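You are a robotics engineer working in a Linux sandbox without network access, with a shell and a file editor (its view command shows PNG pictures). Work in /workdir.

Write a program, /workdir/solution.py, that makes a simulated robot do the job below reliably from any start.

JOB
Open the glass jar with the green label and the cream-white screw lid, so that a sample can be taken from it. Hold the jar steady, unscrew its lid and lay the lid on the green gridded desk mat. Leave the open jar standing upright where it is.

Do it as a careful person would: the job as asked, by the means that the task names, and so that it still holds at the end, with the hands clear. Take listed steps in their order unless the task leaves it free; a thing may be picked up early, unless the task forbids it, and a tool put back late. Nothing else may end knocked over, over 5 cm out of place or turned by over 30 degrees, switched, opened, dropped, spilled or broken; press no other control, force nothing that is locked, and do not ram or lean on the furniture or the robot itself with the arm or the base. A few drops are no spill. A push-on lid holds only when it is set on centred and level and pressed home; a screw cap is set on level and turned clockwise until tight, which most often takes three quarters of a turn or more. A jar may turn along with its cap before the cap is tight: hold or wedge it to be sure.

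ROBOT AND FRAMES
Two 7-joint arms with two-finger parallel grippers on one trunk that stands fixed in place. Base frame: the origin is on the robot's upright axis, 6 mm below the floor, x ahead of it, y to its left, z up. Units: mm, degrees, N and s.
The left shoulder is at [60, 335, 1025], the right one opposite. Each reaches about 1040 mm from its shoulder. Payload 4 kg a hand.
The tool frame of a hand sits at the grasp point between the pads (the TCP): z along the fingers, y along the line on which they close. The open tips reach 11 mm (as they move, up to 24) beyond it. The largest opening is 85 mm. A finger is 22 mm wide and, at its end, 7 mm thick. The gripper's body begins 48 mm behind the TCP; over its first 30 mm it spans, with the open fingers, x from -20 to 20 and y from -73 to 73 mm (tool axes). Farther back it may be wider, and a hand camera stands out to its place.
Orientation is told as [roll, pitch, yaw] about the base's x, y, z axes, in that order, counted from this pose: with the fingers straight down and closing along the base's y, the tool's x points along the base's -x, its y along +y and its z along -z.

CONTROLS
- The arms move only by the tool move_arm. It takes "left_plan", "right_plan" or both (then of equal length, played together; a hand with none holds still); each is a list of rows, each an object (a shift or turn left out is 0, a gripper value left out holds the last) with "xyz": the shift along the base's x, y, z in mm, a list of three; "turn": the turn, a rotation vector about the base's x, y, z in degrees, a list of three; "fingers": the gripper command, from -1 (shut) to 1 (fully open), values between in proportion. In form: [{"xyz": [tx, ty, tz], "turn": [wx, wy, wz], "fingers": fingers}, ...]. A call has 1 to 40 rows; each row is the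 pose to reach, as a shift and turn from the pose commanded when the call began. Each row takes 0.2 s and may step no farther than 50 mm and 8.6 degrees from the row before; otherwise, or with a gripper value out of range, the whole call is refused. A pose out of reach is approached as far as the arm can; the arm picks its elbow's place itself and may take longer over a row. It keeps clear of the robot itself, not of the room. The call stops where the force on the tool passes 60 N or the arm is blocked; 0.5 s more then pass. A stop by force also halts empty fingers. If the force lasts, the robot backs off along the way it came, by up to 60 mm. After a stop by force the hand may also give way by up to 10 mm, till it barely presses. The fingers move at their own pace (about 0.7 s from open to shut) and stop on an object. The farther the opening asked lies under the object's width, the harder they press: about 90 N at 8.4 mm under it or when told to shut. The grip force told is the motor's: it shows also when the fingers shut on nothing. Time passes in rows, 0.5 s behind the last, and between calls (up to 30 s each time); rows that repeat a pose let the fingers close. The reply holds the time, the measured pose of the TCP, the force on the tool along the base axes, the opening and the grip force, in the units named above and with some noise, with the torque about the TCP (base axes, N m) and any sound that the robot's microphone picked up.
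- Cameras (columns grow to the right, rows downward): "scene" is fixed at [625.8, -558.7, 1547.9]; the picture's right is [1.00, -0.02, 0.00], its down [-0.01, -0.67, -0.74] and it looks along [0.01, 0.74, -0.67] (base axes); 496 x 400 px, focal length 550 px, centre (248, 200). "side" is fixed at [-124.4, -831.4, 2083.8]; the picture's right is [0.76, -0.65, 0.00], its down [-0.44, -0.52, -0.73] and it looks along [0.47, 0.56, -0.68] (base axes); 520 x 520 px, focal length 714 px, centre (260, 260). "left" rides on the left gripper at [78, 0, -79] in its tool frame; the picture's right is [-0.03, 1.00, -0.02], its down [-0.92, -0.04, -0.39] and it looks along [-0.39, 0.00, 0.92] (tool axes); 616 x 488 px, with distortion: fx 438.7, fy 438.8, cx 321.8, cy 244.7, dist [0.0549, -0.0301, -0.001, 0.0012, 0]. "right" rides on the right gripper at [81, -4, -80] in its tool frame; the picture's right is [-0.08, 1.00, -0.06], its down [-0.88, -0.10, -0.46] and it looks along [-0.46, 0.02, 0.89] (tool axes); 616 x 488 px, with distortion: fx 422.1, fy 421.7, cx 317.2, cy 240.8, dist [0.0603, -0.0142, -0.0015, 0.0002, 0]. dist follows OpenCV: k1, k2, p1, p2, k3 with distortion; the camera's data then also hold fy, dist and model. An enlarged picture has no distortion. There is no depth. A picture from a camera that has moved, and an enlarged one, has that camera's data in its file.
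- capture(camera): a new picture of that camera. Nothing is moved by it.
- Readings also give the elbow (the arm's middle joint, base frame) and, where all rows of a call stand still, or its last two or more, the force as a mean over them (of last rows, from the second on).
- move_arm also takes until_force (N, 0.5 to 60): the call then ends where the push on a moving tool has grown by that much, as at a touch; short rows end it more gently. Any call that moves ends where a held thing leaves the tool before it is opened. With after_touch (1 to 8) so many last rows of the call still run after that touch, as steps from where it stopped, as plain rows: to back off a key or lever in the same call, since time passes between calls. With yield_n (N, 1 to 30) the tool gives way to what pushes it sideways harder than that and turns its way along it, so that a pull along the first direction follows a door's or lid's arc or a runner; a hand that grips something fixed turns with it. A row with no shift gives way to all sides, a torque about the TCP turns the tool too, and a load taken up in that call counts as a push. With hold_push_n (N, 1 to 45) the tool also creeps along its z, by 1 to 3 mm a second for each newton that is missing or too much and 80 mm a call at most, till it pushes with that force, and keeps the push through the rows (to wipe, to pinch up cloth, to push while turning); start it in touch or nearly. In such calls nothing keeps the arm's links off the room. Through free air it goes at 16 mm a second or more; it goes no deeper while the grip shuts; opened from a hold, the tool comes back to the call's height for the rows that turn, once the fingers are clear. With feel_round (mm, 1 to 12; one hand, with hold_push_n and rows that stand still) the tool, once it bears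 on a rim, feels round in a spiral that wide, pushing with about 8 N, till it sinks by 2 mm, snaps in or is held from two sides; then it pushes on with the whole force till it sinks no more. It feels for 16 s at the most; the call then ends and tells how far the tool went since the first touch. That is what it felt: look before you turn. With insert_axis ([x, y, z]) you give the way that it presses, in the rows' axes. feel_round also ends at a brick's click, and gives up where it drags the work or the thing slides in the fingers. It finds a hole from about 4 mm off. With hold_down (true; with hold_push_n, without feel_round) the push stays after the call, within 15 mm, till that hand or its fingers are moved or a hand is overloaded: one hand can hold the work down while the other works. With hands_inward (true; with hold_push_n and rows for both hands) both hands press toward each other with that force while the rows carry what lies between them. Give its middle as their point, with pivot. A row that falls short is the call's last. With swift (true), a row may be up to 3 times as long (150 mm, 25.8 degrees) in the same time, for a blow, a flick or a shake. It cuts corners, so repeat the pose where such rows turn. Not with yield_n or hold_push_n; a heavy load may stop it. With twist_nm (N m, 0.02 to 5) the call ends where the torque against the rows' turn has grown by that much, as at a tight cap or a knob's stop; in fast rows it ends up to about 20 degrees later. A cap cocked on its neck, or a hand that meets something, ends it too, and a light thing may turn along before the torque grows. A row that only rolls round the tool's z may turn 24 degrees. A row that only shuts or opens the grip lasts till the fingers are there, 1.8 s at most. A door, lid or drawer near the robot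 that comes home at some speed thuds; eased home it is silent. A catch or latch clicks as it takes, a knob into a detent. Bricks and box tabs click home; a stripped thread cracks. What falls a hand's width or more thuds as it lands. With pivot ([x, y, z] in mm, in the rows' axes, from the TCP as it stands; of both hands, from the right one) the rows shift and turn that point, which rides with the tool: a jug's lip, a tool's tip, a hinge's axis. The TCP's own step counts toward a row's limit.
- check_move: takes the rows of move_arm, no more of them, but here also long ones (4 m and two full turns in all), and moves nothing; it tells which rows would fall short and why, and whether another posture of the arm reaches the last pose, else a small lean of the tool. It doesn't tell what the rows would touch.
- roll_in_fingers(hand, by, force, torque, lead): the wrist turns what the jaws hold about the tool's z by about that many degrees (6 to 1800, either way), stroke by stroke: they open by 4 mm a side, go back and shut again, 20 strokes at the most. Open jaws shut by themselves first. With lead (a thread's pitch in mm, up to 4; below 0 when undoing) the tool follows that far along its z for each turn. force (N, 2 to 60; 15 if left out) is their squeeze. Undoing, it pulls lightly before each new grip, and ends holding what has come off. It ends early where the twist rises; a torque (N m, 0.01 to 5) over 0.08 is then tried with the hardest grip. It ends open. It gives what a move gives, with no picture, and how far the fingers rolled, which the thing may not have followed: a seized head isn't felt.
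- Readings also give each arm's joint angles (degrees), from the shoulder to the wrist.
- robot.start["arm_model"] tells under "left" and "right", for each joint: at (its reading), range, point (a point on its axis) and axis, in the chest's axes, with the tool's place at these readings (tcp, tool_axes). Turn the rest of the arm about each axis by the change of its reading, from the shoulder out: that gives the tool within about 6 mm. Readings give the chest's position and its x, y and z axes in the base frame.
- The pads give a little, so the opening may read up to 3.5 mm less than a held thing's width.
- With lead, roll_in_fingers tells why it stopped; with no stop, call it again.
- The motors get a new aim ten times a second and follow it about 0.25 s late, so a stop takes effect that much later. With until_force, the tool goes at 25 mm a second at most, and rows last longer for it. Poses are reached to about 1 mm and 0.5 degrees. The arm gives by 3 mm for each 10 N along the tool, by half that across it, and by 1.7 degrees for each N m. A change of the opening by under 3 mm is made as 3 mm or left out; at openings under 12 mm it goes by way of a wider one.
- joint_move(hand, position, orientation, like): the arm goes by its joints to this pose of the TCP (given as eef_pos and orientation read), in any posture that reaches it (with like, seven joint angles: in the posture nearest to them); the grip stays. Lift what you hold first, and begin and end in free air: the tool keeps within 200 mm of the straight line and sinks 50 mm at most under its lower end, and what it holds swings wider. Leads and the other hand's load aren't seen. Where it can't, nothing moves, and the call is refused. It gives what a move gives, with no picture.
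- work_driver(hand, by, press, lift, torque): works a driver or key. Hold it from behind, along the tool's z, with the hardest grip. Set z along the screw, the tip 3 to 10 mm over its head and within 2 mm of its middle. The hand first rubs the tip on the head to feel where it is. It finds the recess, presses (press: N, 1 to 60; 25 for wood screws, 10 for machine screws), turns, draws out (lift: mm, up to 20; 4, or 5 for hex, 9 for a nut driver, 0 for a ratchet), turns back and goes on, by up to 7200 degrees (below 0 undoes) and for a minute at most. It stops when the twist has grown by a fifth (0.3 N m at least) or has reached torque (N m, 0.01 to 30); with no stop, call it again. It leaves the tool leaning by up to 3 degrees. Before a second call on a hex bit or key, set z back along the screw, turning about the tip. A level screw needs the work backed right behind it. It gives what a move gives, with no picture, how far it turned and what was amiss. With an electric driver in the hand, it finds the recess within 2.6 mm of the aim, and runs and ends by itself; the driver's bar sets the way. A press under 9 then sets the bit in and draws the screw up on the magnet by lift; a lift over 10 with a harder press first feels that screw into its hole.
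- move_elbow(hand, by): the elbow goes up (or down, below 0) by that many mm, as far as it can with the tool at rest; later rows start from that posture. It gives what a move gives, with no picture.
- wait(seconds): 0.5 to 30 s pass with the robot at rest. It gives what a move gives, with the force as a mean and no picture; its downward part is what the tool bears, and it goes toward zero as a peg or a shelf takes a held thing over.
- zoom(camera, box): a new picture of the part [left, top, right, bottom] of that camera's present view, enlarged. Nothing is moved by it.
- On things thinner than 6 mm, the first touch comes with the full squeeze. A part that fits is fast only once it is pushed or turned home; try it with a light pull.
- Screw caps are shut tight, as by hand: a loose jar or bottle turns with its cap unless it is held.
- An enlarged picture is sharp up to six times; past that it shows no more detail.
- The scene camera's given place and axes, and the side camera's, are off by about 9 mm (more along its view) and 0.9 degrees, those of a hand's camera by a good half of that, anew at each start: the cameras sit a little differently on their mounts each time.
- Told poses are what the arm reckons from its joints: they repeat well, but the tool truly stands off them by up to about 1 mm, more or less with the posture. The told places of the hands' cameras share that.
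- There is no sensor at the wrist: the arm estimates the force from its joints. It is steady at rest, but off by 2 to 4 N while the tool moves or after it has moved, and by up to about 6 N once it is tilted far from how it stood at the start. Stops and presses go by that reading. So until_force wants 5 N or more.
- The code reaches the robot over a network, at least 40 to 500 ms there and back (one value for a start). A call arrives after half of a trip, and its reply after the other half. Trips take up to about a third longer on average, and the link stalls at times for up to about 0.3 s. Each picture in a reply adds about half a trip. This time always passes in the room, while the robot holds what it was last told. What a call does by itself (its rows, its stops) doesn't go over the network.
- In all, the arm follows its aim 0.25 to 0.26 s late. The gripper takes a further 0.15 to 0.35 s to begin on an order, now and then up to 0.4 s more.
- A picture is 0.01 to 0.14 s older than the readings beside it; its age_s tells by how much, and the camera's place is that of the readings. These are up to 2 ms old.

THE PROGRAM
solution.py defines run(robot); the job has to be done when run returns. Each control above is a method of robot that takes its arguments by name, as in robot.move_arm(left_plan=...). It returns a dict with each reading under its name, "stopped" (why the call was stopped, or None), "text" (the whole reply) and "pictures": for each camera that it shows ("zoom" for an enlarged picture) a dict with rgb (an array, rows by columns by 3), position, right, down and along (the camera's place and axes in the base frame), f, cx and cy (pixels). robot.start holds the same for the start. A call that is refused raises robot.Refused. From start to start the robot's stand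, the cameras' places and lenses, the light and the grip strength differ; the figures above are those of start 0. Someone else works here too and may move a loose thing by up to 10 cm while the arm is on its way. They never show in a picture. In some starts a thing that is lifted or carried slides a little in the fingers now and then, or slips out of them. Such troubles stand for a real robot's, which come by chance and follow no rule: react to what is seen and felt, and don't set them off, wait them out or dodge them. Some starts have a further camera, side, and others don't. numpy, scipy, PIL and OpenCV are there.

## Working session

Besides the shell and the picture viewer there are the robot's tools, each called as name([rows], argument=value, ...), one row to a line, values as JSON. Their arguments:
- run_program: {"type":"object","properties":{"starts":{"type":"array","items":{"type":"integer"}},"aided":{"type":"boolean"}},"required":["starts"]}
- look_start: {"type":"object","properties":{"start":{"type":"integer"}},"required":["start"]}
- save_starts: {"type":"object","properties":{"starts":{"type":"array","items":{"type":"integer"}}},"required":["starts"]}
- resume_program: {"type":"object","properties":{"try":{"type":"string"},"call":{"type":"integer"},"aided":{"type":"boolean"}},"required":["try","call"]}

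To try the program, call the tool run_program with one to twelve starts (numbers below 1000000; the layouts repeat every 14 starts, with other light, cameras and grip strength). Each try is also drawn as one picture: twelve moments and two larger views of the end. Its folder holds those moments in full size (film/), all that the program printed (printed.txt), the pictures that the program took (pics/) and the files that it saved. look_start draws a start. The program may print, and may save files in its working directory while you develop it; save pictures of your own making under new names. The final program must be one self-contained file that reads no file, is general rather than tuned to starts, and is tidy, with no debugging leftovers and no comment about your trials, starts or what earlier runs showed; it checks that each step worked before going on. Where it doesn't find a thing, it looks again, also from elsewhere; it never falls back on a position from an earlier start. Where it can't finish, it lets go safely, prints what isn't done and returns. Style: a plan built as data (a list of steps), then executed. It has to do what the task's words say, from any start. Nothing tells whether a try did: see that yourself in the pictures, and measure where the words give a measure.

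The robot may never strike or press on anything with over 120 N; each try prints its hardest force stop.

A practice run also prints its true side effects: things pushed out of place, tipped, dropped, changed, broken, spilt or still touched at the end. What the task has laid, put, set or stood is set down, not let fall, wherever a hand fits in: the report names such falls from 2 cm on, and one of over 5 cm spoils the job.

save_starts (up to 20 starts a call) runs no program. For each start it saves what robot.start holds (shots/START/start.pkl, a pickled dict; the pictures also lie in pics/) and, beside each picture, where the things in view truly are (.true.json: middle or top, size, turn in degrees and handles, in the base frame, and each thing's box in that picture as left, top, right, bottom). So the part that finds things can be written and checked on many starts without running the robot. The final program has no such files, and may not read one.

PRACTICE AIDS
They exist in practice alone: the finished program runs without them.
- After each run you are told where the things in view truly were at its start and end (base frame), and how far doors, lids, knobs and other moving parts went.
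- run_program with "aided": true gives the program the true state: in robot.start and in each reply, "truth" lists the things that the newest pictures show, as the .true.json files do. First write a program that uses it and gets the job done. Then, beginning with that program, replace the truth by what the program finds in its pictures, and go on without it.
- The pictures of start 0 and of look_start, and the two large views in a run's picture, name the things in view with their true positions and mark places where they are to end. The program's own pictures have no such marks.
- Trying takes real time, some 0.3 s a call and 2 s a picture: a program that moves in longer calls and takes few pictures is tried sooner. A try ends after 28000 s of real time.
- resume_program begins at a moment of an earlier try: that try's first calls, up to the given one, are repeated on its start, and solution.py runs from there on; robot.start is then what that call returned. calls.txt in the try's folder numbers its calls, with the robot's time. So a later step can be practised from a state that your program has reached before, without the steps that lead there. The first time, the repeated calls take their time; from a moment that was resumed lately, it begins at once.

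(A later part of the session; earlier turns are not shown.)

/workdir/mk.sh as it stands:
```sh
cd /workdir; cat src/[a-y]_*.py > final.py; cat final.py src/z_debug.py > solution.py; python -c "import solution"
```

View /workdir/runs/019_start107/film.png

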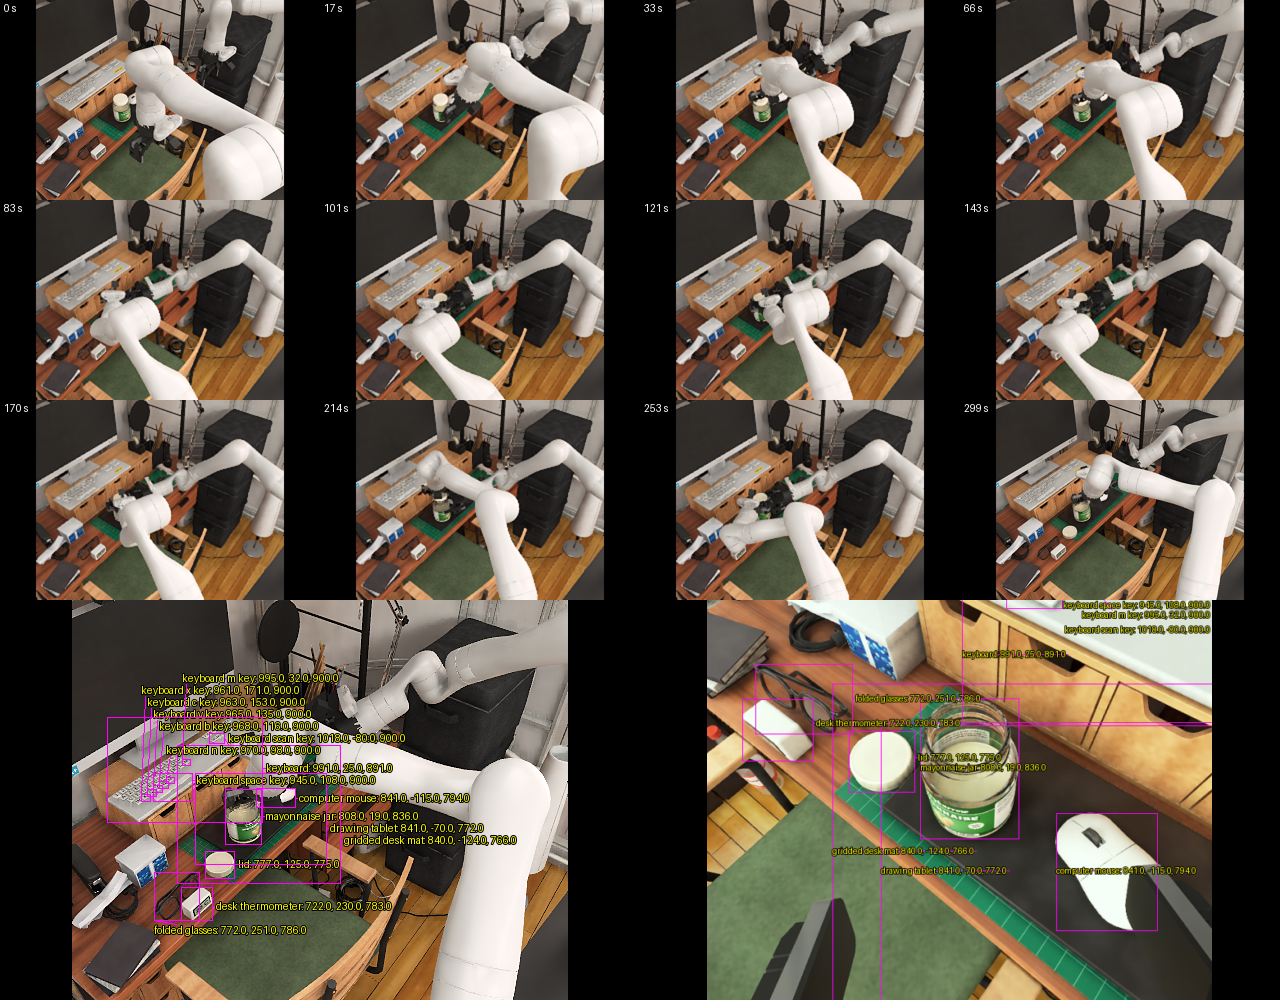

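run_program(starts=[200,201,202,203,204,205,206,207,208,209,210,211])

```text
start 200: the program ran to its end; ended at 214 s after 162 calls; force stops 0; side effects: none; picture: runs/021_start200/film.png
truly, at the start (base frame, mm): mayonnaise jar middle [859.0, -83.0, 836.0], turned -49.0 degrees; key case middle [657.0, 310.0, 1194.0], turned -49.0 degrees; pocket notebook middle [577.0, 197.0, 783.0], turned -41.0 degrees; pocket notebook middle [574.0, 200.0, 775.0], turned -49.0 degrees; pocket notebook middle [572.0, 203.0, 767.0], turned -57.0 degrees; coiled headphone lead middle [741.0, 383.0, 1146.0], turned -49.0 degrees; desk thermometer middle [670.0, 40.0, 784.0], turned -49.0 degrees; folded glasses middle [700.0, 85.0, 784.0], turned -44.0 degrees
truly, at the end (base frame, mm): mayonnaise jar middle [859.0, -83.0, 836.0], turned -50.0 degrees; keyboard space key middle [921.0, 66.0, 896.0], slid to -0.0 (shut 0.0, open 2.0); pin box lid middle [787.0, 135.0, 827.0], turned -39.0 degrees; keyboard x key middle [898.0, 127.0, 896.0], slid to -0.0 (shut 0.0, open 2.0); keyboard c key middle [910.0, 113.0, 896.0], slid to -0.0 (shut 0.0, open 2.0); keyboard w key middle [886.0, 141.0, 896.0], slid to -0.0 (shut 0.0, open 2.0); lid middle [796.0, 19.0, 774.0], turned -112.0 degrees; desk thermometer middle [670.0, 40.0, 784.0], turned -49.0 degrees; keyboard v key middle [922.0, 100.0, 896.0], slid to -0.0 (shut 0.0, open 2.0); keyboard b key middle [934.0, 86.0, 896.0], slid to -0.0 (shut 0.0, open 2.0); folded glasses middle [700.0, 85.0, 784.0], turned -44.0 degrees; keyboard n key middle [946.0, 72.0, 896.0], slid to -0.0 (shut 0.0, open 2.0); keyboard s key middle [908.0, 144.0, 896.0], slid to -0.0 (shut 0.0, open 2.0); keyboard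 d key middle [920.0, 130.0, 896.0], slid to -0.0 (shut 0.0, open 2.0); keyboard q key middle [896.0, 157.0, 896.0], slid to -0.0 (shut 0.0, open 2.0); keyboard f key middle [932.0, 116.0, 896.0], slid to -0.0 (shut 0.0, open 2.0)
truly, parts that move: keyboard w key slides from 0 (shut) to 2 (open) mm: -0 at the start, -0 to -0 on the way, -0 at the end; keyboard space key slides from 0 (shut) to 2 (open) mm: -0 at the start, -0 to -0 on the way, -0 at the end; keyboard c key slides from 0 (shut) to 2 (open) mm: -0 at the start, -0 to -0 on the way, -0 at the end; keyboard x key slides from 0 (shut) to 2 (open) mm: -0 at the start, -0 to -0 on the way, -0 at the end; keyboard v key slides from 0 (shut) to 2 (open) mm: -0 at the start, -0 to -0 on the way, -0 at the end; keyboard b key slides from 0 (shut) to 2 (open) mm: -0 at the start, -0 to -0 on the way, -0 at the end; keyboard n key slides from 0 (shut) to 2 (open) mm: -0 at the start, -0 to -0 on the way, -0 at the end; keyboard d key slides from 0 (shut) to 2 (open) mm: -0 at the start, -0 to -0 on the way, -0 at the end
Done: the jar stands open and its lid lies on the mat.

start 201: the program ran to its end; ended at 251 s after 179 calls; force stops 0; side effects: none; picture: runs/021_start201/film.png
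truly, at the start (base frame, mm): mayonnaise jar middle [841.0, 0.0, 820.0], turned -89.0 degrees; desk thermometer middle [776.0, 210.0, 772.0], turned -89.0 degrees; folded glasses middle [827.0, 226.0, 772.0], turned -84.0 degrees; pocket notebook middle [805.0, 388.0, 775.0], turned -81.0 degrees; pocket notebook middle [804.0, 391.0, 766.0], turned -89.0 degrees; pocket notebook middle [804.0, 395.0, 757.0], turned -97.0 degrees; lid middle [841.0, 0.0, 871.0], turned -89.0 degrees; desk lamp head middle [845.0, -375.0, 1271.0], turned to -0.0 degrees (shut -70.0, open 15.0); crumpled tissue middle [882.0, 342.0, 777.0], its own corners [[869.0, 395.0, 761.0], [907.0, 398.0, 765.0], [866.0, 277.0, 781.0], [855.0, 301.0, 757.0]], 28% lying open; colour pencil middle [782.0, -345.0, 758.0], turned 173.0 degrees
truly, at the end (base frame, mm): mayonnaise jar middle [841.0, 0.0, 820.0], turned -89.0 degrees; computer mouse middle [862.0, -125.0, 780.0], turned -19.0 degrees; drawing tablet middle [866.0, -85.0, 760.0], turned -88.0 degrees; gridded desk mat middle [860.0, -142.0, 754.0], turned -89.0 degrees; lid middle [848.0, 101.0, 763.0], turned -180.0 degrees; desk thermometer middle [776.0, 210.0, 772.0], turned -89.0 degrees; keyboard space key middle [981.0, 73.0, 883.0], slid to -0.0 (shut 0.0, open 2.0); folded glasses middle [827.0, 226.0, 772.0], turned -84.0 degrees; keyboard scan key middle [1035.0, -114.0, 883.0], slid to -0.0 (shut 0.0, open 2.0); keyboard middle [1019.0, -11.0, 876.0], turned -89.0 degrees; keyboard n key middle [1004.0, 62.0, 883.0], slid to -0.0 (shut 0.0, open 2.0); keyboard b key middle [1004.0, 79.0, 883.0], slid to -0.0 (shut 0.0, open 2.0); keyboard v key middle [1003.0, 97.0, 883.0], slid to -0.0 (shut 0.0, open 2.0); keyboard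 m key middle [1023.0, -4.0, 883.0], slid to -0.0 (shut 0.0, open 2.0); keyboard save key middle [1037.0, -171.0, 883.0], slid to -0.0 (shut 0.0, open 2.0); binder clip middle [901.0, -276.0, 763.0], turned -59.0 degrees
truly, parts that move: desk lamp head turns from -70 (shut) to 15 (open) degrees: -0 at the start, -0 to -0 on the way, -0 at the end; keyboard space key slides from 0 (shut) to 2 (open) mm: -0 at the start, -0 to -0 on the way, -0 at the end; keyboard n key slides from 0 (shut) to 2 (open) mm: -0 at the start, -0 to -0 on the way, -0 at the end; keyboard b key slides from 0 (shut) to 2 (open) mm: -0 at the start, -0 to -0 on the way, -0 at the end; keyboard v key slides from 0 (shut) to 2 (open) mm: -0 at the start, -0 to -0 on the way, -0 at the end; keyboard c key slides from 0 (shut) to 2 (open) mm: -0 at the start, -0 to -0 on the way, -0 at the end; keyboard l key slides from 0 (shut) to 2 (open) mm: -0 at the start, -0 to -0 on the way, -0 at the end; keyboard k key slides from 0 (shut) to 2 (open) mm: -0 at the start, -0 to -0 on the way, -0 at the end
Done: the jar stands open and its lid lies on the mat.

start 202: the program ran to its end; ended at 276 s after 179 calls; force stops 0; side effects: none; picture: runs/021_start202/film.png
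truly, at the start (base frame, mm): mayonnaise jar middle [896.0, 12.0, 799.0], turned -48.0 degrees; key case middle [696.0, 388.0, 1143.0], turned -48.0 degrees; pocket notebook middle [620.0, 278.0, 751.0], turned -40.0 degrees; pocket notebook middle [618.0, 281.0, 742.0], turned -48.0 degrees; pocket notebook middle [615.0, 283.0, 733.0], turned -56.0 degrees; coiled headphone lead middle [775.0, 459.0, 1098.0], turned -48.0 degrees; cord sample ring middle [595.0, 421.0, 1445.0], turned -48.0 degrees
truly, at the end (base frame, mm): mayonnaise jar middle [897.0, 12.0, 799.0], turned -48.0 degrees; keyboard space key middle [953.0, 157.0, 857.0], slid to -0.0 (shut 0.0, open 2.0); desk thermometer middle [713.0, 128.0, 748.0], turned -48.0 degrees; lid middle [842.0, 93.0, 739.0], turned -103.0 degrees; keyboard x key middle [931.0, 215.0, 857.0], slid to -0.0 (shut 0.0, open 2.0); keyboard c key middle [942.0, 202.0, 857.0], slid to -0.0 (shut 0.0, open 2.0); folded glasses middle [740.0, 172.0, 749.0], turned -43.0 degrees; keyboard w key middle [919.0, 228.0, 857.0], slid to -0.0 (shut 0.0, open 2.0); keyboard v key middle [954.0, 189.0, 857.0], slid to -0.0 (shut 0.0, open 2.0); keyboard b key middle [966.0, 176.0, 857.0], slid to -0.0 (shut 0.0, open 2.0); keyboard n key middle [978.0, 163.0, 857.0], slid to -0.0 (shut 0.0, open 2.0); keyboard d key middle [952.0, 218.0, 857.0], slid to -0.0 (shut 0.0, open 2.0); keyboard s key middle [940.0, 231.0, 857.0], slid to -0.0 (shut 0.0, open 2.0); keyboard f key middle [963.0, 205.0, 857.0], slid to -0.0 (shut 0.0, open 2.0); keyboard q key middle [928.0, 244.0, 857.0], slid to -0.0 (shut 0.0, open 2.0); keyboard g key middle [975.0, 192.0, 857.0], slid to -0.0 (shut 0.0, open 2.0)
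truly, parts that move: keyboard space key slides from 0 (shut) to 2 (open) mm: -0 at the start, -0 to -0 on the way, -0 at the end; keyboard c key slides from 0 (shut) to 2 (open) mm: -0 at the start, -0 to -0 on the way, -0 at the end; keyboard v key slides from 0 (shut) to 2 (open) mm: -0 at the start, -0 to -0 on the way, -0 at the end; keyboard x key slides from 0 (shut) to 2 (open) mm: -0 at the start, -0 to -0 on the way, -0 at the end; keyboard b key slides from 0 (shut) to 2 (open) mm: -0 at the start, -0 to -0 on the way, -0 at the end; keyboard w key slides from 0 (shut) to 2 (open) mm: -0 at the start, -0 to -0 on the way, -0 at the end; keyboard n key slides from 0 (shut) to 2 (open) mm: -0 at the start, -0 to -0 on the way, -0 at the end; keyboard d key slides from 0 (shut) to 2 (open) mm: -0 at the start, -0 to -0 on the way, -0 at the end
Done: the jar stands open and its lid lies on the mat.

start 203: the program ran to its end; ended at 268 s after 174 calls; force stops 0; side effects: none; picture: runs/021_start203/film.png
truly, at the start (base frame, mm): mayonnaise jar middle [881.0, 109.0, 904.0], turned -41.0 degrees; key case middle [606.0, 505.0, 1288.0], turned -41.0 degrees; pocket notebook middle [536.0, 371.0, 843.0], turned -33.0 degrees; pocket notebook middle [533.0, 374.0, 834.0], turned -41.0 degrees; pocket notebook middle [530.0, 377.0, 824.0], turned -49.0 degrees; desk thermometer middle [672.0, 196.0, 841.0], turned -29.0 degrees; folded glasses middle [685.0, 268.0, 841.0], turned -36.0 degrees; crumpled tissue middle [649.0, 435.0, 853.0], its own corners [[598.0, 451.0, 855.0], [620.0, 455.0, 828.0], [644.0, 414.0, 901.0], [625.0, 449.0, 849.0]], 18% lying open
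truly, at the end (base frame, mm): mayonnaise jar middle [880.0, 109.0, 904.0], turned -42.0 degrees; keyboard space key middle [926.0, 279.0, 965.0], slid to -0.0 (shut 0.0, open 3.0); lid middle [794.0, 181.0, 832.0], turned -112.0 degrees; desk thermometer middle [672.0, 196.0, 841.0], turned -29.0 degrees; keyboard c key middle [908.0, 329.0, 965.0], slid to -0.0 (shut 0.0, open 3.0); keyboard x key middle [893.0, 342.0, 965.0], slid to -0.0 (shut 0.0, open 3.0); keyboard v key middle [923.0, 316.0, 965.0], slid to -0.0 (shut 0.0, open 3.0); keyboard w key middle [878.0, 355.0, 965.0], slid to -0.0 (shut 0.0, open 3.0); keyboard b key middle [938.0, 303.0, 965.0], slid to -0.0 (shut 0.0, open 3.0); keyboard n key middle [953.0, 289.0, 965.0], slid to -0.0 (shut 0.0, open 3.0); folded glasses middle [685.0, 268.0, 841.0], turned -36.0 degrees; pin box lid middle [780.0, 352.0, 889.0], turned -41.0 degrees; keyboard d key middle [916.0, 348.0, 965.0], slid to -0.0 (shut 0.0, open 3.0); keyboard f key middle [931.0, 335.0, 965.0], slid to -0.0 (shut 0.0, open 3.0); keyboard s key middle [902.0, 361.0, 965.0], slid to -0.0 (shut 0.0, open 3.0); keyboard g key middle [946.0, 322.0, 965.0], slid to -0.0 (shut 0.0, open 3.0)
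truly, parts that move: keyboard w key slides from 0 (shut) to 3 (open) mm: -0 at the start, -0 to -0 on the way, -0 at the end; keyboard space key slides from 0 (shut) to 3 (open) mm: -0 at the start, -0 to -0 on the way, -0 at the end; keyboard v key slides from 0 (shut) to 3 (open) mm: -0 at the start, -0 to -0 on the way, -0 at the end; keyboard c key slides from 0 (shut) to 3 (open) mm: -0 at the start, -0 to -0 on the way, -0 at the end; keyboard b key slides from 0 (shut) to 3 (open) mm: -0 at the start, -0 to -0 on the way, -0 at the end; keyboard x key slides from 0 (shut) to 3 (open) mm: -0 at the start, -0 to -0 on the way, -0 at the end; keyboard n key slides from 0 (shut) to 3 (open) mm: -0 at the start, -0 to -0 on the way, -0 at the end; keyboard f key slides from 0 (shut) to 3 (open) mm: -0 at the start, -0 to -0 on the way, -0 at the end
Done: the jar stands open and its lid lies on the mat.

start 204: the program ran to its end; ended at 270 s after 178 calls; force stops 0; side effects: none; picture: runs/021_start204/film.png
truly, at the start (base frame, mm): mayonnaise jar middle [881.0, 26.0, 822.0], turned -45.0 degrees; pocket notebook middle [583.0, 288.0, 774.0], turned -37.0 degrees; pocket notebook middle [580.0, 291.0, 766.0], turned -45.0 degrees; key case middle [655.0, 405.0, 1182.0], turned -45.0 degrees; pocket notebook middle [577.0, 293.0, 757.0], turned -53.0 degrees; desk thermometer middle [677.0, 137.0, 772.0], turned -52.0 degrees; folded glasses middle [712.0, 184.0, 771.0], turned -40.0 degrees; crumpled tissue middle [711.0, 330.0, 779.0], its own corners [[649.0, 368.0, 791.0], [669.0, 372.0, 757.0], [759.0, 278.0, 776.0], [749.0, 278.0, 807.0]], 28% lying open; coiled phone lead middle [720.0, 299.0, 764.0], turned -45.0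 degrees; pin box lid middle [804.0, 254.0, 815.0], turned -45.0 degrees; felt pen middle [735.0, 420.0, 849.0], turned -62.0 degrees; felt pen middle [721.0, 444.0, 859.0], turned -62.0 degrees; felt pen middle [744.0, 428.0, 853.0], turned -53.0 degrees; coiled headphone lead middle [734.0, 482.0, 1135.0], turned -45.0 degrees; pin box middle [804.0, 254.0, 787.0], turned -45.0 degrees; felt pen middle [711.0, 469.0, 841.0], turned -63.0 degrees
truly, at the end (base frame, mm): mayonnaise jar middle [881.0, 27.0, 822.0], turned -45.0 degrees; keyboard space key middle [933.0, 179.0, 886.0], slid to -0.0 (shut 0.0, open 2.0); lid middle [809.0, 98.0, 764.0], turned -126.0 degrees; desk thermometer middle [677.0, 137.0, 772.0], turned -52.0 degrees; keyboard x key middle [907.0, 238.0, 886.0], slid to -0.0 (shut 0.0, open 2.0); keyboard c key middle [919.0, 225.0, 886.0], slid to -0.0 (shut 0.0, open 2.0); keyboard w key middle [894.0, 251.0, 886.0], slid to -0.0 (shut 0.0, open 2.0); keyboard v key middle [932.0, 212.0, 886.0], slid to -0.0 (shut 0.0, open 2.0); folded glasses middle [712.0, 184.0, 771.0], turned -40.0 degrees; keyboard b key middle [945.0, 199.0, 886.0], slid to -0.0 (shut 0.0, open 2.0); pin box lid middle [804.0, 254.0, 815.0], turned -45.0 degrees; keyboard n key middle [958.0, 186.0, 886.0], slid to -0.0 (shut 0.0, open 2.0); keyboard d key middle [928.0, 242.0, 886.0], slid to -0.0 (shut 0.0, open 2.0); keyboard s key middle [915.0, 255.0, 886.0], slid to -0.0 (shut 0.0, open 2.0); keyboard f key middle [941.0, 229.0, 886.0], slid to -0.0 (shut 0.0, open 2.0); keyboard q key middle [903.0, 268.0, 886.0], slid to -0.0 (shut 0.0, open 2.0)
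truly, parts that move: keyboard w key slides from 0 (shut) to 2 (open) mm: -0 at the start, -0 to -0 on the way, -0 at the end; keyboard space key slides from 0 (shut) to 2 (open) mm: -0 at the start, -0 to -0 on the way, -0 at the end; keyboard c key slides from 0 (shut) to 2 (open) mm: -0 at the start, -0 to -0 on the way, -0 at the end; keyboard v key slides from 0 (shut) to 2 (open) mm: -0 at the start, -0 to -0 on the way, -0 at the end; keyboard x key slides from 0 (shut) to 2 (open) mm: -0 at the start, -0 to -0 on the way, -0 at the end; keyboard b key slides from 0 (shut) to 2 (open) mm: -0 at the start, -0 to -0 on the way, -0 at the end; keyboard n key slides from 0 (shut) to 2 (open) mm: -0 at the start, -0 to -0 on the way, -0 at the end; keyboard f key slides from 0 (shut) to 2 (open) mm: -0 at the start, -0 to -0 on the way, -0 at the end
Done: the jar stands open and its lid lies on the mat.

start 205: the program ran to its end; ended at 354 s after 212 calls; force stops 0; side effects: none; picture: runs/021_start205/film.png
truly, at the start (base frame, mm): mayonnaise jar middle [808.0, 19.0, 836.0], turned -84.0 degrees
truly, at the end (base frame, mm): mayonnaise jar middle [809.0, 18.0, 836.0], turned -84.0 degrees; computer mouse middle [841.0, -115.0, 794.0], turned -14.0 degrees; drawing tablet middle [841.0, -69.0, 772.0], turned -83.0 degrees; gridded desk mat middle [840.0, -124.0, 766.0], turned -84.0 degrees; lid middle [803.0, 128.0, 775.0], turned -158.0 degrees; desk thermometer middle [722.0, 230.0, 783.0], turned -84.0 degrees; keyboard space key middle [945.0, 108.0, 900.0], slid to -0.0 (shut 0.0, open 2.0); folded glasses middle [772.0, 251.0, 786.0], turned -79.0 degrees; keyboard n key middle [970.0, 98.0, 900.0], slid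 to -0.0 (shut 0.0, open 2.0); keyboard b key middle [968.0, 116.0, 900.0], slid to -0.0 (shut 0.0, open 2.0); keyboard v key middle [965.0, 135.0, 900.0], slid to -0.0 (shut 0.0, open 2.0); keyboard c key middle [963.0, 153.0, 900.0], slid to -0.0 (shut 0.0, open 2.0); keyboard scan key middle [1018.0, -80.0, 900.0], slid to -0.0 (shut 0.0, open 2.0); keyboard x key middle [961.0, 171.0, 900.0], slid to -0.0 (shut 0.0, open 2.0); keyboard middle [991.0, 25.0, 891.0], turned -84.0 degrees; keyboard m key middle [995.0, 32.0, 900.0], slid to -0.0 (shut 0.0, open 2.0)
truly, parts that move: desk lamp head turns from -70 (shut) to 15 (open) degrees: -0 at the start, -0 to -0 on the way, -0 at the end; keyboard space key slides from 0 (shut) to 2 (open) mm: -0 at the start, -0 to -0 on the way, -0 at the end; keyboard n key slides from 0 (shut) to 2 (open) mm: -0 at the start, -0 to -0 on the way, -0 at the end; keyboard b key slides from 0 (shut) to 2 (open) mm: -0 at the start, -0 to -0 on the way, -0 at the end; keyboard v key slides from 0 (shut) to 2 (open) mm: -0 at the start, -0 to -0 on the way, -0 at the end; keyboard c key slides from 0 (shut) to 2 (open) mm: -0 at the start, -0 to -0 on the way, -0 at the end; keyboard x key slides from 0 (shut) to 2 (open) mm: -0 at the start, -0 to -0 on the way, -0 at the end; keyboard k key slides from 0 (shut) to 2 (open) mm: -0 at the start, -0 to -0 on the way, -0 at the end
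Could not unscrew the lid: the hand did not close on the lid.
Done: the jar stands open and its lid lies on the mat.

start 206: the program ran to its end; ended at 255 s after 185 calls; force stops 0; side effects: none; picture: runs/021_start206/film.png
truly, at the start (base frame, mm): mayonnaise jar middle [894.0, 46.0, 839.0], turned -41.0 degrees; pocket notebook middle [570.0, 270.0, 789.0], turned -20.0 degrees; pocket notebook middle [567.0, 272.0, 781.0], turned -28.0 degrees; key case middle [636.0, 409.0, 1202.0], turned -41.0 degrees; pocket notebook middle [563.0, 274.0, 773.0], turned -36.0 degrees; crumpled tissue middle [696.0, 337.0, 794.0], its own corners [[625.0, 360.0, 801.0], [646.0, 373.0, 774.0], [757.0, 301.0, 786.0], [738.0, 283.0, 813.0]], 29% lying open; desk thermometer middle [688.0, 141.0, 789.0], turned -41.0 degrees; coiled phone lead middle [709.0, 307.0, 780.0], turned -41.0 degrees; folded glasses middle [720.0, 205.0, 789.0], turned -23.0 degrees; coiled headphone lead middle [709.0, 493.0, 1155.0], turned -41.0 degrees; felt pen middle [725.0, 459.0, 874.0], turned -41.0 degrees; felt pen middle [708.0, 478.0, 853.0], turned -41.0 degrees; felt pen middle [747.0, 444.0, 860.0], turned -40.0 degrees; pin box lid middle [798.0, 269.0, 830.0], turned -41.0 degrees; felt pen middle [752.0, 454.0, 864.0], turned -32.0 degrees; felt pen middle [724.0, 499.0, 862.0], turned -41.0 degrees
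truly, at the end (base frame, mm): mayonnaise jar middle [894.0, 46.0, 839.0], turned -41.0 degrees; keyboard space key middle [933.0, 204.0, 904.0], slid to -0.0 (shut 0.0, open 2.0); lid middle [806.0, 126.0, 780.0], turned -103.0 degrees; desk thermometer middle [688.0, 141.0, 789.0], turned -41.0 degrees; keyboard x key middle [902.0, 261.0, 904.0], slid to -0.0 (shut 0.0, open 2.0); keyboard c key middle [916.0, 249.0, 904.0], slid to -0.0 (shut 0.0, open 2.0); keyboard w key middle [888.0, 273.0, 904.0], slid to -0.0 (shut 0.0, open 2.0); keyboard v key middle [930.0, 237.0, 904.0], slid to -0.0 (shut 0.0, open 2.0); keyboard b key middle [944.0, 225.0, 904.0], slid to -0.0 (shut 0.0, open 2.0); keyboard n key middle [958.0, 213.0, 904.0], slid to -0.0 (shut 0.0, open 2.0); folded glasses middle [720.0, 205.0, 789.0], turned -23.0 degrees; pin box lid middle [798.0, 269.0, 830.0], turned -41.0 degrees; keyboard d key middle [924.0, 267.0, 904.0], slid to -0.0 (shut 0.0, open 2.0); keyboard s key middle [910.0, 279.0, 904.0], slid to -0.0 (shut 0.0, open 2.0); keyboard f key middle [938.0, 255.0, 904.0], slid to -0.0 (shut 0.0, open 2.0); keyboard q key middle [896.0, 291.0, 904.0], slid to -0.0 (shut 0.0, open 2.0)
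truly, parts that move: keyboard w key slides from 0 (shut) to 2 (open) mm: -0 at the start, -0 to -0 on the way, -0 at the end; keyboard x key slides from 0 (shut) to 2 (open) mm: -0 at the start, -0 to -0 on the way, -0 at the end; keyboard space key slides from 0 (shut) to 2 (open) mm: -0 at the start, -0 to -0 on the way, -0 at the end; keyboard c key slides from 0 (shut) to 2 (open) mm: -0 at the start, -0 to -0 on the way, -0 at the end; keyboard v key slides from 0 (shut) to 2 (open) mm: -0 at the start, -0 to -0 on the way, -0 at the end; keyboard b key slides from 0 (shut) to 2 (open) mm: -0 at the start, -0 to -0 on the way, -0 at the end; keyboard n key slides from 0 (shut) to 2 (open) mm: -0 at the start, -0 to -0 on the way, -0 at the end; keyboard d key slides from 0 (shut) to 2 (open) mm: -0 at the start, -0 to -0 on the way, -0 at the end
Done: the jar stands open and its lid lies on the mat.

start 207: the program ran to its end; ended at 231 s after 174 calls; force stops 0; side effects: none; picture: runs/021_start207/film.png
truly, at the start (base frame, mm): mayonnaise jar middle [874.0, 38.0, 816.0], turned -44.0 degrees; key case middle [645.0, 402.0, 1164.0], turned -44.0 degrees; pocket notebook middle [587.0, 289.0, 766.0], turned -48.0 degrees; pocket notebook middle [585.0, 292.0, 758.0], turned -56.0 degrees; pocket notebook middle [583.0, 294.0, 750.0], turned -64.0 degrees; desk thermometer middle [690.0, 129.0, 765.0], turned -53.0 degrees; folded glasses middle [706.0, 187.0, 764.0], turned -39.0 degrees; crumpled tissue middle [706.0, 329.0, 767.0], its own corners [[641.0, 358.0, 781.0], [659.0, 361.0, 750.0], [754.0, 285.0, 757.0], [756.0, 286.0, 787.0]], 28% lying open; coiled phone lead middle [710.0, 300.0, 756.0], turned -44.0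 degrees; pin box lid middle [794.0, 258.0, 805.0], turned -44.0 degrees; coiled headphone lead middle [720.0, 479.0, 1118.0], turned -44.0 degrees; pin box middle [794.0, 258.0, 778.0], turned -44.0 degrees; keyboard w key middle [881.0, 257.0, 875.0], slid to -0.0 (shut 0.0, open 2.0); felt pen middle [744.0, 477.0, 847.0], turned -51.0 degrees; keyboard x key middle [894.0, 245.0, 875.0], slid to -0.0 (shut 0.0, open 2.0); keyboard q key middle [890.0, 274.0, 875.0], slid to -0.0 (shut 0.0, open 2.0)
truly, at the end (base frame, mm): mayonnaise jar middle [876.0, 37.0, 816.0], turned -44.0 degrees; keyboard space key middle [921.0, 188.0, 875.0], slid to -0.0 (shut 0.0, open 2.0); desk thermometer middle [690.0, 129.0, 765.0], turned -53.0 degrees; lid middle [811.0, 109.0, 756.0], turned -111.0 degrees; keyboard x key middle [894.0, 245.0, 875.0], slid to -0.0 (shut 0.0, open 2.0); keyboard c key middle [907.0, 233.0, 875.0], slid to -0.0 (shut 0.0, open 2.0); keyboard w key middle [881.0, 257.0, 875.0], slid to -0.0 (shut 0.0, open 2.0); keyboard v key middle [920.0, 220.0, 875.0], slid to -0.0 (shut 0.0, open 2.0); keyboard b key middle [933.0, 208.0, 875.0], slid to -0.0 (shut 0.0, open 2.0); folded glasses middle [706.0, 187.0, 764.0], turned -39.0 degrees; keyboard n key middle [946.0, 196.0, 875.0], slid to -0.0 (shut 0.0, open 2.0); pin box lid middle [794.0, 258.0, 805.0], turned -44.0 degrees; keyboard s key middle [903.0, 262.0, 875.0], slid to -0.0 (shut 0.0, open 2.0); keyboard d key middle [915.0, 249.0, 875.0], slid to -0.0 (shut 0.0, open 2.0); keyboard q key middle [890.0, 274.0, 875.0], slid to -0.0 (shut 0.0, open 2.0); keyboard f key middle [928.0, 237.0, 875.0], slid to -0.0 (shut 0.0, open 2.0)
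truly, parts that move: keyboard w key slides from 0 (shut) to 2 (open) mm: -0 at the start, -0 to -0 on the way, -0 at the end; keyboard x key slides from 0 (shut) to 2 (open) mm: -0 at the start, -0 to -0 on the way, -0 at the end; keyboard q key slides from 0 (shut) to 2 (open) mm: -0 at the start, -0 to -0 on the way, -0 at the end; keyboard space key slides from 0 (shut) to 2 (open) mm: -0 at the start, -0 to -0 on the way, -0 at the end; keyboard c key slides from 0 (shut) to 2 (open) mm: -0 at the start, -0 to -0 on the way, -0 at the end; keyboard v key slides from 0 (shut) to 2 (open) mm: -0 at the start, -0 to -0 on the way, -0 at the end; keyboard b key slides from 0 (shut) to 2 (open) mm: -0 at the start, -0 to -0 on the way, -0 at the end; keyboard n key slides from 0 (shut) to 2 (open) mm: -0 at the start, -0 to -0 on the way, -0 at the end
Done: the jar stands open and its lid lies on the mat.

start 208: the program ran to its end; ended at 205 s after 151 calls; force stops 0; side effects: none; picture: runs/021_start208/film.png
truly, at the start (base frame, mm): mayonnaise jar middle [794.0, 10.0, 905.0], turned -85.0 degrees; desk thermometer middle [707.0, 237.0, 847.0], turned -85.0 degrees; lid middle [794.0, 10.0, 968.0], turned -32.0 degrees; folded glasses middle [769.0, 261.0, 845.0], turned -80.0 degrees
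truly, at the end (base frame, mm): mayonnaise jar middle [794.0, 10.0, 905.0], turned -85.0 degrees; computer mouse middle [827.0, -133.0, 858.0], turned -15.0 degrees; drawing tablet middle [828.0, -83.0, 833.0], turned -84.0 degrees; gridded desk mat middle [825.0, -144.0, 827.0], turned -85.0 degrees; lid middle [778.0, 136.0, 837.0], turned 170.0 degrees; desk thermometer middle [707.0, 237.0, 847.0], turned -85.0 degrees; keyboard space key middle [942.0, 101.0, 970.0], slid to -0.0 (shut 0.0, open 3.0); keyboard n key middle [969.0, 90.0, 970.0], slid to -0.0 (shut 0.0, open 3.0); keyboard b key middle [967.0, 110.0, 970.0], slid to -0.0 (shut 0.0, open 3.0); keyboard v key middle [965.0, 129.0, 970.0], slid to -0.0 (shut 0.0, open 3.0); folded glasses middle [769.0, 261.0, 845.0], turned -80.0 degrees; keyboard c key middle [963.0, 149.0, 970.0], slid to -0.0 (shut 0.0, open 3.0); keyboard middle [990.0, 11.0, 961.0], turned -85.0 degrees; keyboard scan key middle [1016.0, -101.0, 970.0], slid to -0.0 (shut 0.0, open 3.0); keyboard x key middle [962.0, 169.0, 970.0], slid to -0.0 (shut 0.0, open 3.0); keyboard m key middle [995.0, 19.0, 970.0], slid to -0.0 (shut 0.0, open 3.0)
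truly, parts that move: keyboard space key slides from 0 (shut) to 3 (open) mm: -0 at the start, -0 to -0 on the way, -0 at the end; keyboard n key slides from 0 (shut) to 3 (open) mm: -0 at the start, -0 to -0 on the way, -0 at the end; keyboard b key slides from 0 (shut) to 3 (open) mm: -0 at the start, -0 to -0 on the way, -0 at the end; keyboard v key slides from 0 (shut) to 3 (open) mm: -0 at the start, -0 to -0 on the way, -0 at the end; keyboard c key slides from 0 (shut) to 3 (open) mm: -0 at the start, -0 to -0 on the way, -0 at the end; keyboard k key slides from 0 (shut) to 3 (open) mm: -0 at the start, -0 to -0 on the way, -0 at the end; keyboard j key slides from 0 (shut) to 3 (open) mm: -0 at the start, -0 to -0 on the way, -0 at the end; keyboard l key slides from 0 (shut) to 3 (open) mm: -0 at the start, -0 to -0 on the way, -0 at the end
Done: the jar stands open and its lid lies on the mat.

start 209: the program ran to its end; ended at 269 s after 176 calls; force stops 0; side effects: none; picture: runs/021_start209/film.png
truly, at the start (base frame, mm): mayonnaise jar middle [871.0, 43.0, 843.0], turned -42.0 degrees; key case middle [621.0, 411.0, 1203.0], turned -42.0 degrees; pocket notebook middle [555.0, 288.0, 790.0], turned -34.0 degrees; pocket notebook middle [552.0, 291.0, 782.0], turned -42.0 degrees; pocket notebook middle [549.0, 294.0, 774.0], turned -50.0 degrees; desk thermometer middle [649.0, 153.0, 791.0], turned -47.0 degrees; coiled headphone lead middle [696.0, 494.0, 1155.0], turned -42.0 degrees; folded glasses middle [691.0, 191.0, 789.0], turned -37.0 degrees; crumpled tissue middle [683.0, 341.0, 795.0], its own corners [[618.0, 372.0, 810.0], [634.0, 374.0, 774.0], [738.0, 296.0, 791.0], [730.0, 295.0, 822.0]],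 28% lying open; coiled phone lead middle [692.0, 308.0, 782.0], turned -42.0 degrees
truly, at the end (base frame, mm): mayonnaise jar middle [871.0, 44.0, 843.0], turned -44.0 degrees; keyboard space key middle [914.0, 200.0, 904.0], slid to -0.0 (shut 0.0, open 2.0); lid middle [799.0, 125.0, 781.0], turned -101.0 degrees; keyboard x key middle [884.0, 258.0, 904.0], slid to -0.0 (shut 0.0, open 2.0); keyboard c key middle [898.0, 245.0, 904.0], slid to -0.0 (shut 0.0, open 2.0); keyboard w key middle [870.0, 270.0, 904.0], slid to -0.0 (shut 0.0, open 2.0); keyboard v key middle [911.0, 233.0, 904.0], slid to -0.0 (shut 0.0, open 2.0); keyboard b key middle [925.0, 221.0, 904.0], slid to -0.0 (shut 0.0, open 2.0); desk thermometer middle [649.0, 153.0, 791.0], turned -47.0 degrees; keyboard n key middle [939.0, 208.0, 904.0], slid to -0.0 (shut 0.0, open 2.0); folded glasses middle [691.0, 191.0, 789.0], turned -37.0 degrees; pin box lid middle [780.0, 268.0, 830.0], turned -42.0 degrees; keyboard d key middle [906.0, 263.0, 904.0], slid to -0.0 (shut 0.0, open 2.0); keyboard s key middle [892.0, 275.0, 904.0], slid to -0.0 (shut 0.0, open 2.0); keyboard f key middle [919.0, 251.0, 904.0], slid to -0.0 (shut 0.0, open 2.0); keyboard q key middle [878.0, 288.0, 904.0], slid to -0.0 (shut 0.0, open 2.0)
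truly, parts that move: keyboard w key slides from 0 (shut) to 2 (open) mm: -0 at the start, -0 to -0 on the way, -0 at the end; keyboard x key slides from 0 (shut) to 2 (open) mm: -0 at the start, -0 to -0 on the way, -0 at the end; keyboard q key slides from 0 (shut) to 2 (open) mm: -0 at the start, -0 to -0 on the way, -0 at the end; keyboard space key slides from 0 (shut) to 2 (open) mm: -0 at the start, -0 to -0 on the way, -0 at the end; keyboard c key slides from 0 (shut) to 2 (open) mm: -0 at the start, -0 to -0 on the way, -0 at the end; keyboard v key slides from 0 (shut) to 2 (open) mm: -0 at the start, -0 to -0 on the way, -0 at the end; keyboard b key slides from 0 (shut) to 2 (open) mm: -0 at the start, -0 to -0 on the way, -0 at the end; keyboard n key slides from 0 (shut) to 2 (open) mm: -0 at the start, -0 to -0 on the way, -0 at the end
Done: the jar stands open and its lid lies on the mat.

start 210: the program ran to its end; ended at 219 s after 160 calls; force stops 0; side effects: none; picture: runs/021_start210/film.png
truly, at the start (base frame, mm): mayonnaise jar middle [859.0, -45.0, 836.0], turned -49.0 degrees; key case middle [654.0, 345.0, 1194.0], turned -49.0 degrees; pocket notebook middle [575.0, 232.0, 788.0], turned -41.0 degrees; pocket notebook middle [573.0, 235.0, 778.0], turned -49.0 degrees; pocket notebook middle [570.0, 238.0, 769.0], turned -57.0 degrees; coiled headphone lead middle [738.0, 418.0, 1146.0], turned -49.0 degrees; desk thermometer middle [672.0, 64.0, 786.0], turned -39.0 degrees; folded glasses middle [699.0, 121.0, 783.0], turned -44.0 degrees; cord sample ring middle [550.0, 380.0, 1506.0], turned -48.0 degrees; crumpled tissue middle [698.0, 271.0, 792.0], its own corners [[651.0, 327.0, 797.0],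 [671.0, 303.0, 772.0], [735.0, 216.0, 785.0], [708.0, 210.0, 816.0]], 27% lying open
truly, at the end (base frame, mm): mayonnaise jar middle [862.0, -45.0, 836.0], turned -52.0 degrees; keyboard space key middle [919.0, 104.0, 897.0], slid to -0.0 (shut 0.0, open 2.0); lid middle [778.0, 31.0, 775.0], turned -148.0 degrees; desk thermometer middle [672.0, 64.0, 786.0], turned -39.0 degrees; keyboard x key middle [896.0, 164.0, 897.0], slid to -0.0 (shut 0.0, open 2.0); keyboard c key middle [908.0, 151.0, 897.0], slid to -0.0 (shut 0.0, open 2.0); keyboard w key middle [884.0, 178.0, 897.0], slid to -0.0 (shut 0.0, open 2.0); keyboard v key middle [920.0, 137.0, 897.0], slid to -0.0 (shut 0.0, open 2.0); keyboard b key middle [933.0, 123.0, 897.0], slid to -0.0 (shut 0.0, open 2.0); keyboard n key middle [945.0, 110.0, 897.0], slid to -0.0 (shut 0.0, open 2.0); folded glasses middle [699.0, 121.0, 783.0], turned -44.0 degrees; keyboard d key middle [918.0, 167.0, 897.0], slid to -0.0 (shut 0.0, open 2.0); keyboard s key middle [906.0, 181.0, 897.0], slid to -0.0 (shut 0.0, open 2.0); keyboard f key middle [930.0, 153.0, 897.0], slid to -0.0 (shut 0.0, open 2.0); keyboard q key middle [894.0, 194.0, 897.0], slid to -0.0 (shut 0.0, open 2.0); pin box lid middle [803.0, 194.0, 826.0], turned -34.0 degrees
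truly, parts that move: keyboard w key slides from 0 (shut) to 2 (open) mm: -0 at the start, -0 to -0 on the way, -0 at the end; keyboard x key slides from 0 (shut) to 2 (open) mm: -0 at the start, -0 to -0 on the way, -0 at the end; keyboard q key slides from 0 (shut) to 2 (open) mm: -0 at the start, -0 to -0 on the way, -0 at the end; keyboard space key slides from 0 (shut) to 2 (open) mm: -0 at the start, -0 to -0 on the way, -0 at the end; keyboard c key slides from 0 (shut) to 2 (open) mm: -0 at the start, -0 to -0 on the way, -0 at the end; keyboard v key slides from 0 (shut) to 2 (open) mm: -0 at the start, -0 to -0 on the way, -0 at the end; keyboard b key slides from 0 (shut) to 2 (open) mm: -0 at the start, -0 to -0 on the way, -0 at the end; keyboard n key slides from 0 (shut) to 2 (open) mm: -0 at the start, -0 to -0 on the way, -0 at the end
Done: the jar stands open and its lid lies on the mat.

start 211: the program ran to its end; ended at 263 s after 164 calls; force stops 0; side effects: none; picture: runs/021_start211/film.png
truly, at the start (base frame, mm): mayonnaise jar middle [767.0, -4.0, 792.0], turned -52.0 degrees; key case middle [591.0, 381.0, 1138.0], turned -52.0 degrees; coiled headphone lead middle [675.0, 447.0, 1092.0], turned -52.0 degrees; pocket notebook middle [509.0, 277.0, 745.0], turned -44.0 degrees; pocket notebook middle [507.0, 280.0, 737.0], turned -52.0 degrees; pocket notebook middle [505.0, 282.0, 729.0], turned -60.0 degrees; crumpled tissue middle [593.0, 310.0, 748.0], its own corners [[568.0, 357.0, 734.0], [613.0, 343.0, 728.0], [566.0, 253.0, 759.0], [547.0, 300.0, 746.0]], 33% lying open; felt pen middle [669.0, 406.0, 826.0], turned -50.0 degrees; felt pen middle [687.0, 387.0, 815.0], turned -49.0 degrees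; felt pen middle [654.0, 426.0, 808.0], turned -50.0 degrees; felt pen middle [693.0, 396.0, 818.0], turned -41.0 degrees; folded glasses middle [623.0, 164.0, 745.0], turned -47.0 degrees; desk thermometer middle [592.0, 122.0, 746.0], turned -52.0 degrees; coiled phone lead middle [642.0, 273.0, 735.0], turned -52.0 degrees; pin box lid middle [718.0, 222.0, 786.0], turned -52.0 degrees; felt pen middle [673.0, 444.0, 815.0], turned -50.0 degrees
truly, at the end (base frame, mm): mayonnaise jar middle [767.0, -4.0, 792.0], turned -51.0 degrees; keyboard space key middle [833.0, 136.0, 853.0], slid to -0.0 (shut 0.0, open 2.0); lid middle [696.0, 80.0, 735.0], turned -97.0 degrees; desk thermometer middle [592.0, 122.0, 746.0], turned -52.0 degrees; folded glasses middle [623.0, 164.0, 745.0], turned -47.0 degrees; keyboard x key middle [814.0, 195.0, 853.0], slid to -0.0 (shut 0.0, open 2.0); keyboard c key middle [825.0, 182.0, 853.0], slid to -0.0 (shut 0.0, open 2.0); keyboard w key middle [803.0, 209.0, 853.0], slid to -0.0 (shut 0.0, open 2.0); keyboard v key middle [836.0, 168.0, 853.0], slid to -0.0 (shut 0.0, open 2.0); keyboard b key middle [847.0, 154.0, 853.0], slid to -0.0 (shut 0.0, open 2.0); pin box lid middle [718.0, 222.0, 786.0], turned -52.0 degrees; keyboard n key middle [858.0, 140.0, 853.0], slid to -0.0 (shut 0.0, open 2.0); keyboard s key middle [824.0, 210.0, 853.0], slid to -0.0 (shut 0.0, open 2.0); keyboard d key middle [835.0, 197.0, 853.0], slid to -0.0 (shut 0.0, open 2.0); keyboard q key middle [813.0, 224.0, 853.0], slid to -0.0 (shut 0.0, open 2.0); keyboard f key middle [846.0, 183.0, 853.0], slid to -0.0 (shut 0.0, open 2.0)
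truly, parts that move: keyboard w key slides from 0 (shut) to 2 (open) mm: -0 at the start, -0 to -0 on the way, -0 at the end; keyboard x key slides from 0 (shut) to 2 (open) mm: -0 at the start, -0 to -0 on the way, -0 at the end; keyboard q key slides from 0 (shut) to 2 (open) mm: -0 at the start, -0 to -0 on the way, -0 at the end; keyboard c key slides from 0 (shut) to 2 (open) mm: -0 at the start, -0 to -0 on the way, -0 at the end; keyboard s key slides from 0 (shut) to 2 (open) mm: -0 at the start, -0 to -0 on the way, -0 at the end; keyboard space key slides from 0 (shut) to 2 (open) mm: -0 at the start, -0 to -0 on the way, -0 at the end; keyboard v key slides from 0 (shut) to 2 (open) mm: -0 at the start, -0 to -0 on the way, -0 at the end; keyboard a key slides from 0 (shut) to 2 (open) mm: -0 at the start, -0 to -0 on the way, -0 at the end
Done: the jar stands open and its lid lies on the mat.
```

```bash
cd /workdir && python - <<'EOF'
import glob,cv2,numpy as np
ims=[]
for d in sorted(glob.glob('runs/021_*')):
    f=sorted(glob.glob(d+'/pics/*_left.png'))[-1]
    im=cv2.imread(f);im=cv2.resize(im,None,fx=.62,fy=.62,interpolation=cv2.INTER_AREA);cv2.putText(im,d[-3:],(5,20),0,.7,(0,255,255),2);ims.append(im)
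cv2.imwrite('end021.png',np.vstack([np.hstack(ims[i:i+4]) for i in (0,4,8)]))
EOF
sed -n '60,135p' runs/021_start205/calls.txt | cut -c1-110 | grep -n -i "fingers\|capture" | tail -22
```

```text
3:62 91.6 s capture
4:63 92.2 s capture
```

View /workdir/end021.png

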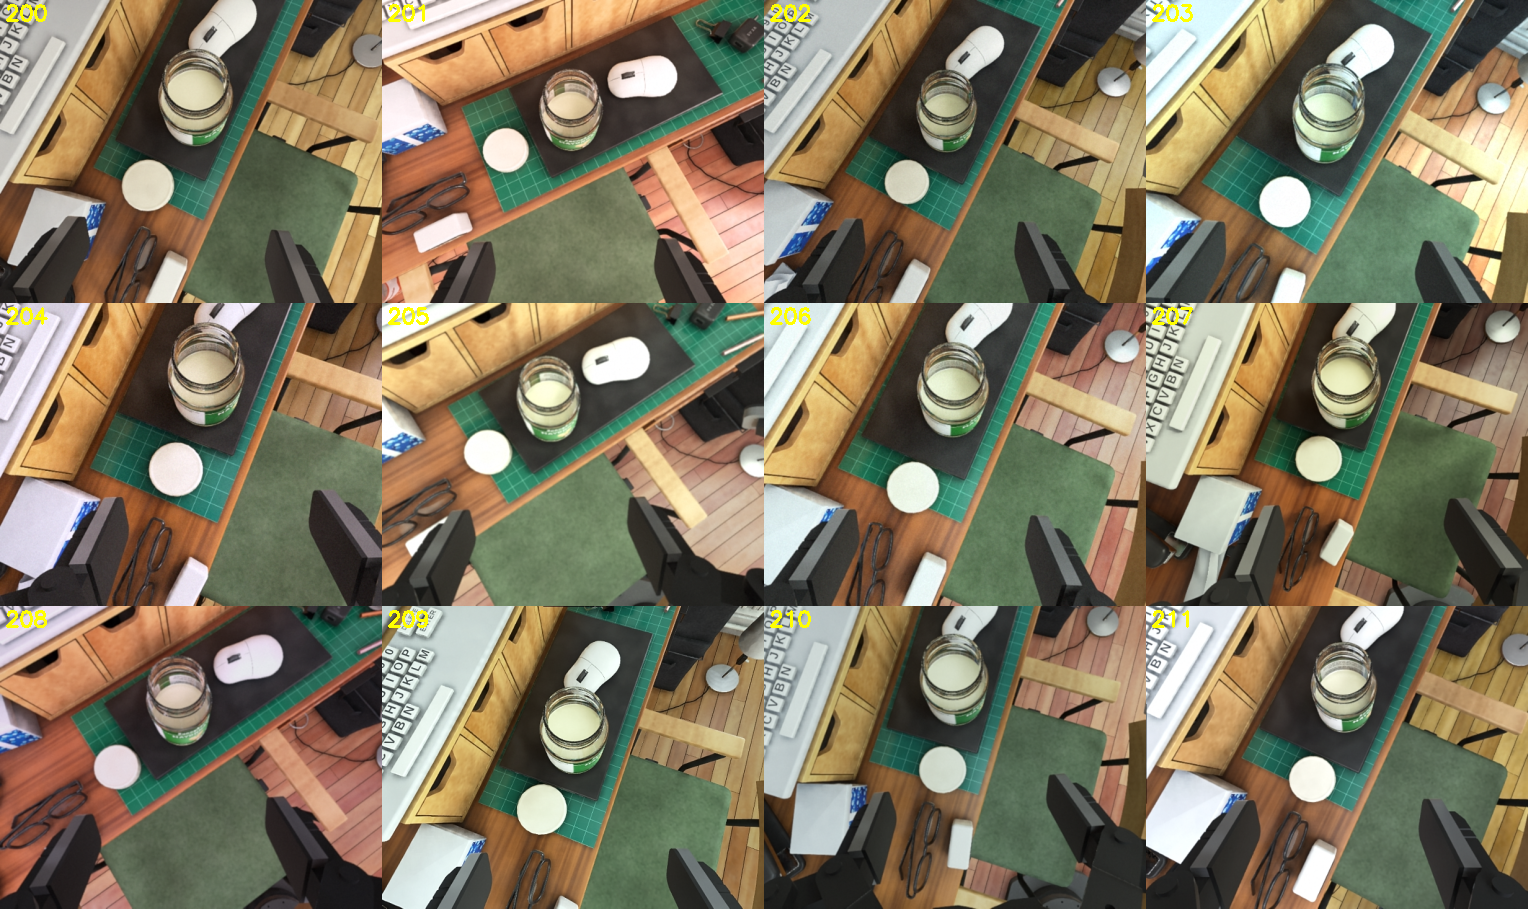

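```bash
cd /workdir && cp final.py final_v1.py && sh mk.sh && grep -n capture runs/021_start205/calls.txt | awk '{printf "%s ",$1}' | sed -E 's/[0-9]+://g'
```

```text
1 2 3 4 7 8 9 11 13 15 17 19 21 23 36 37 43 44 47 48 62 63 141 142 151 158 159 165 166 169 170 182 183 186 187 195 196 207 208 211 212 
```

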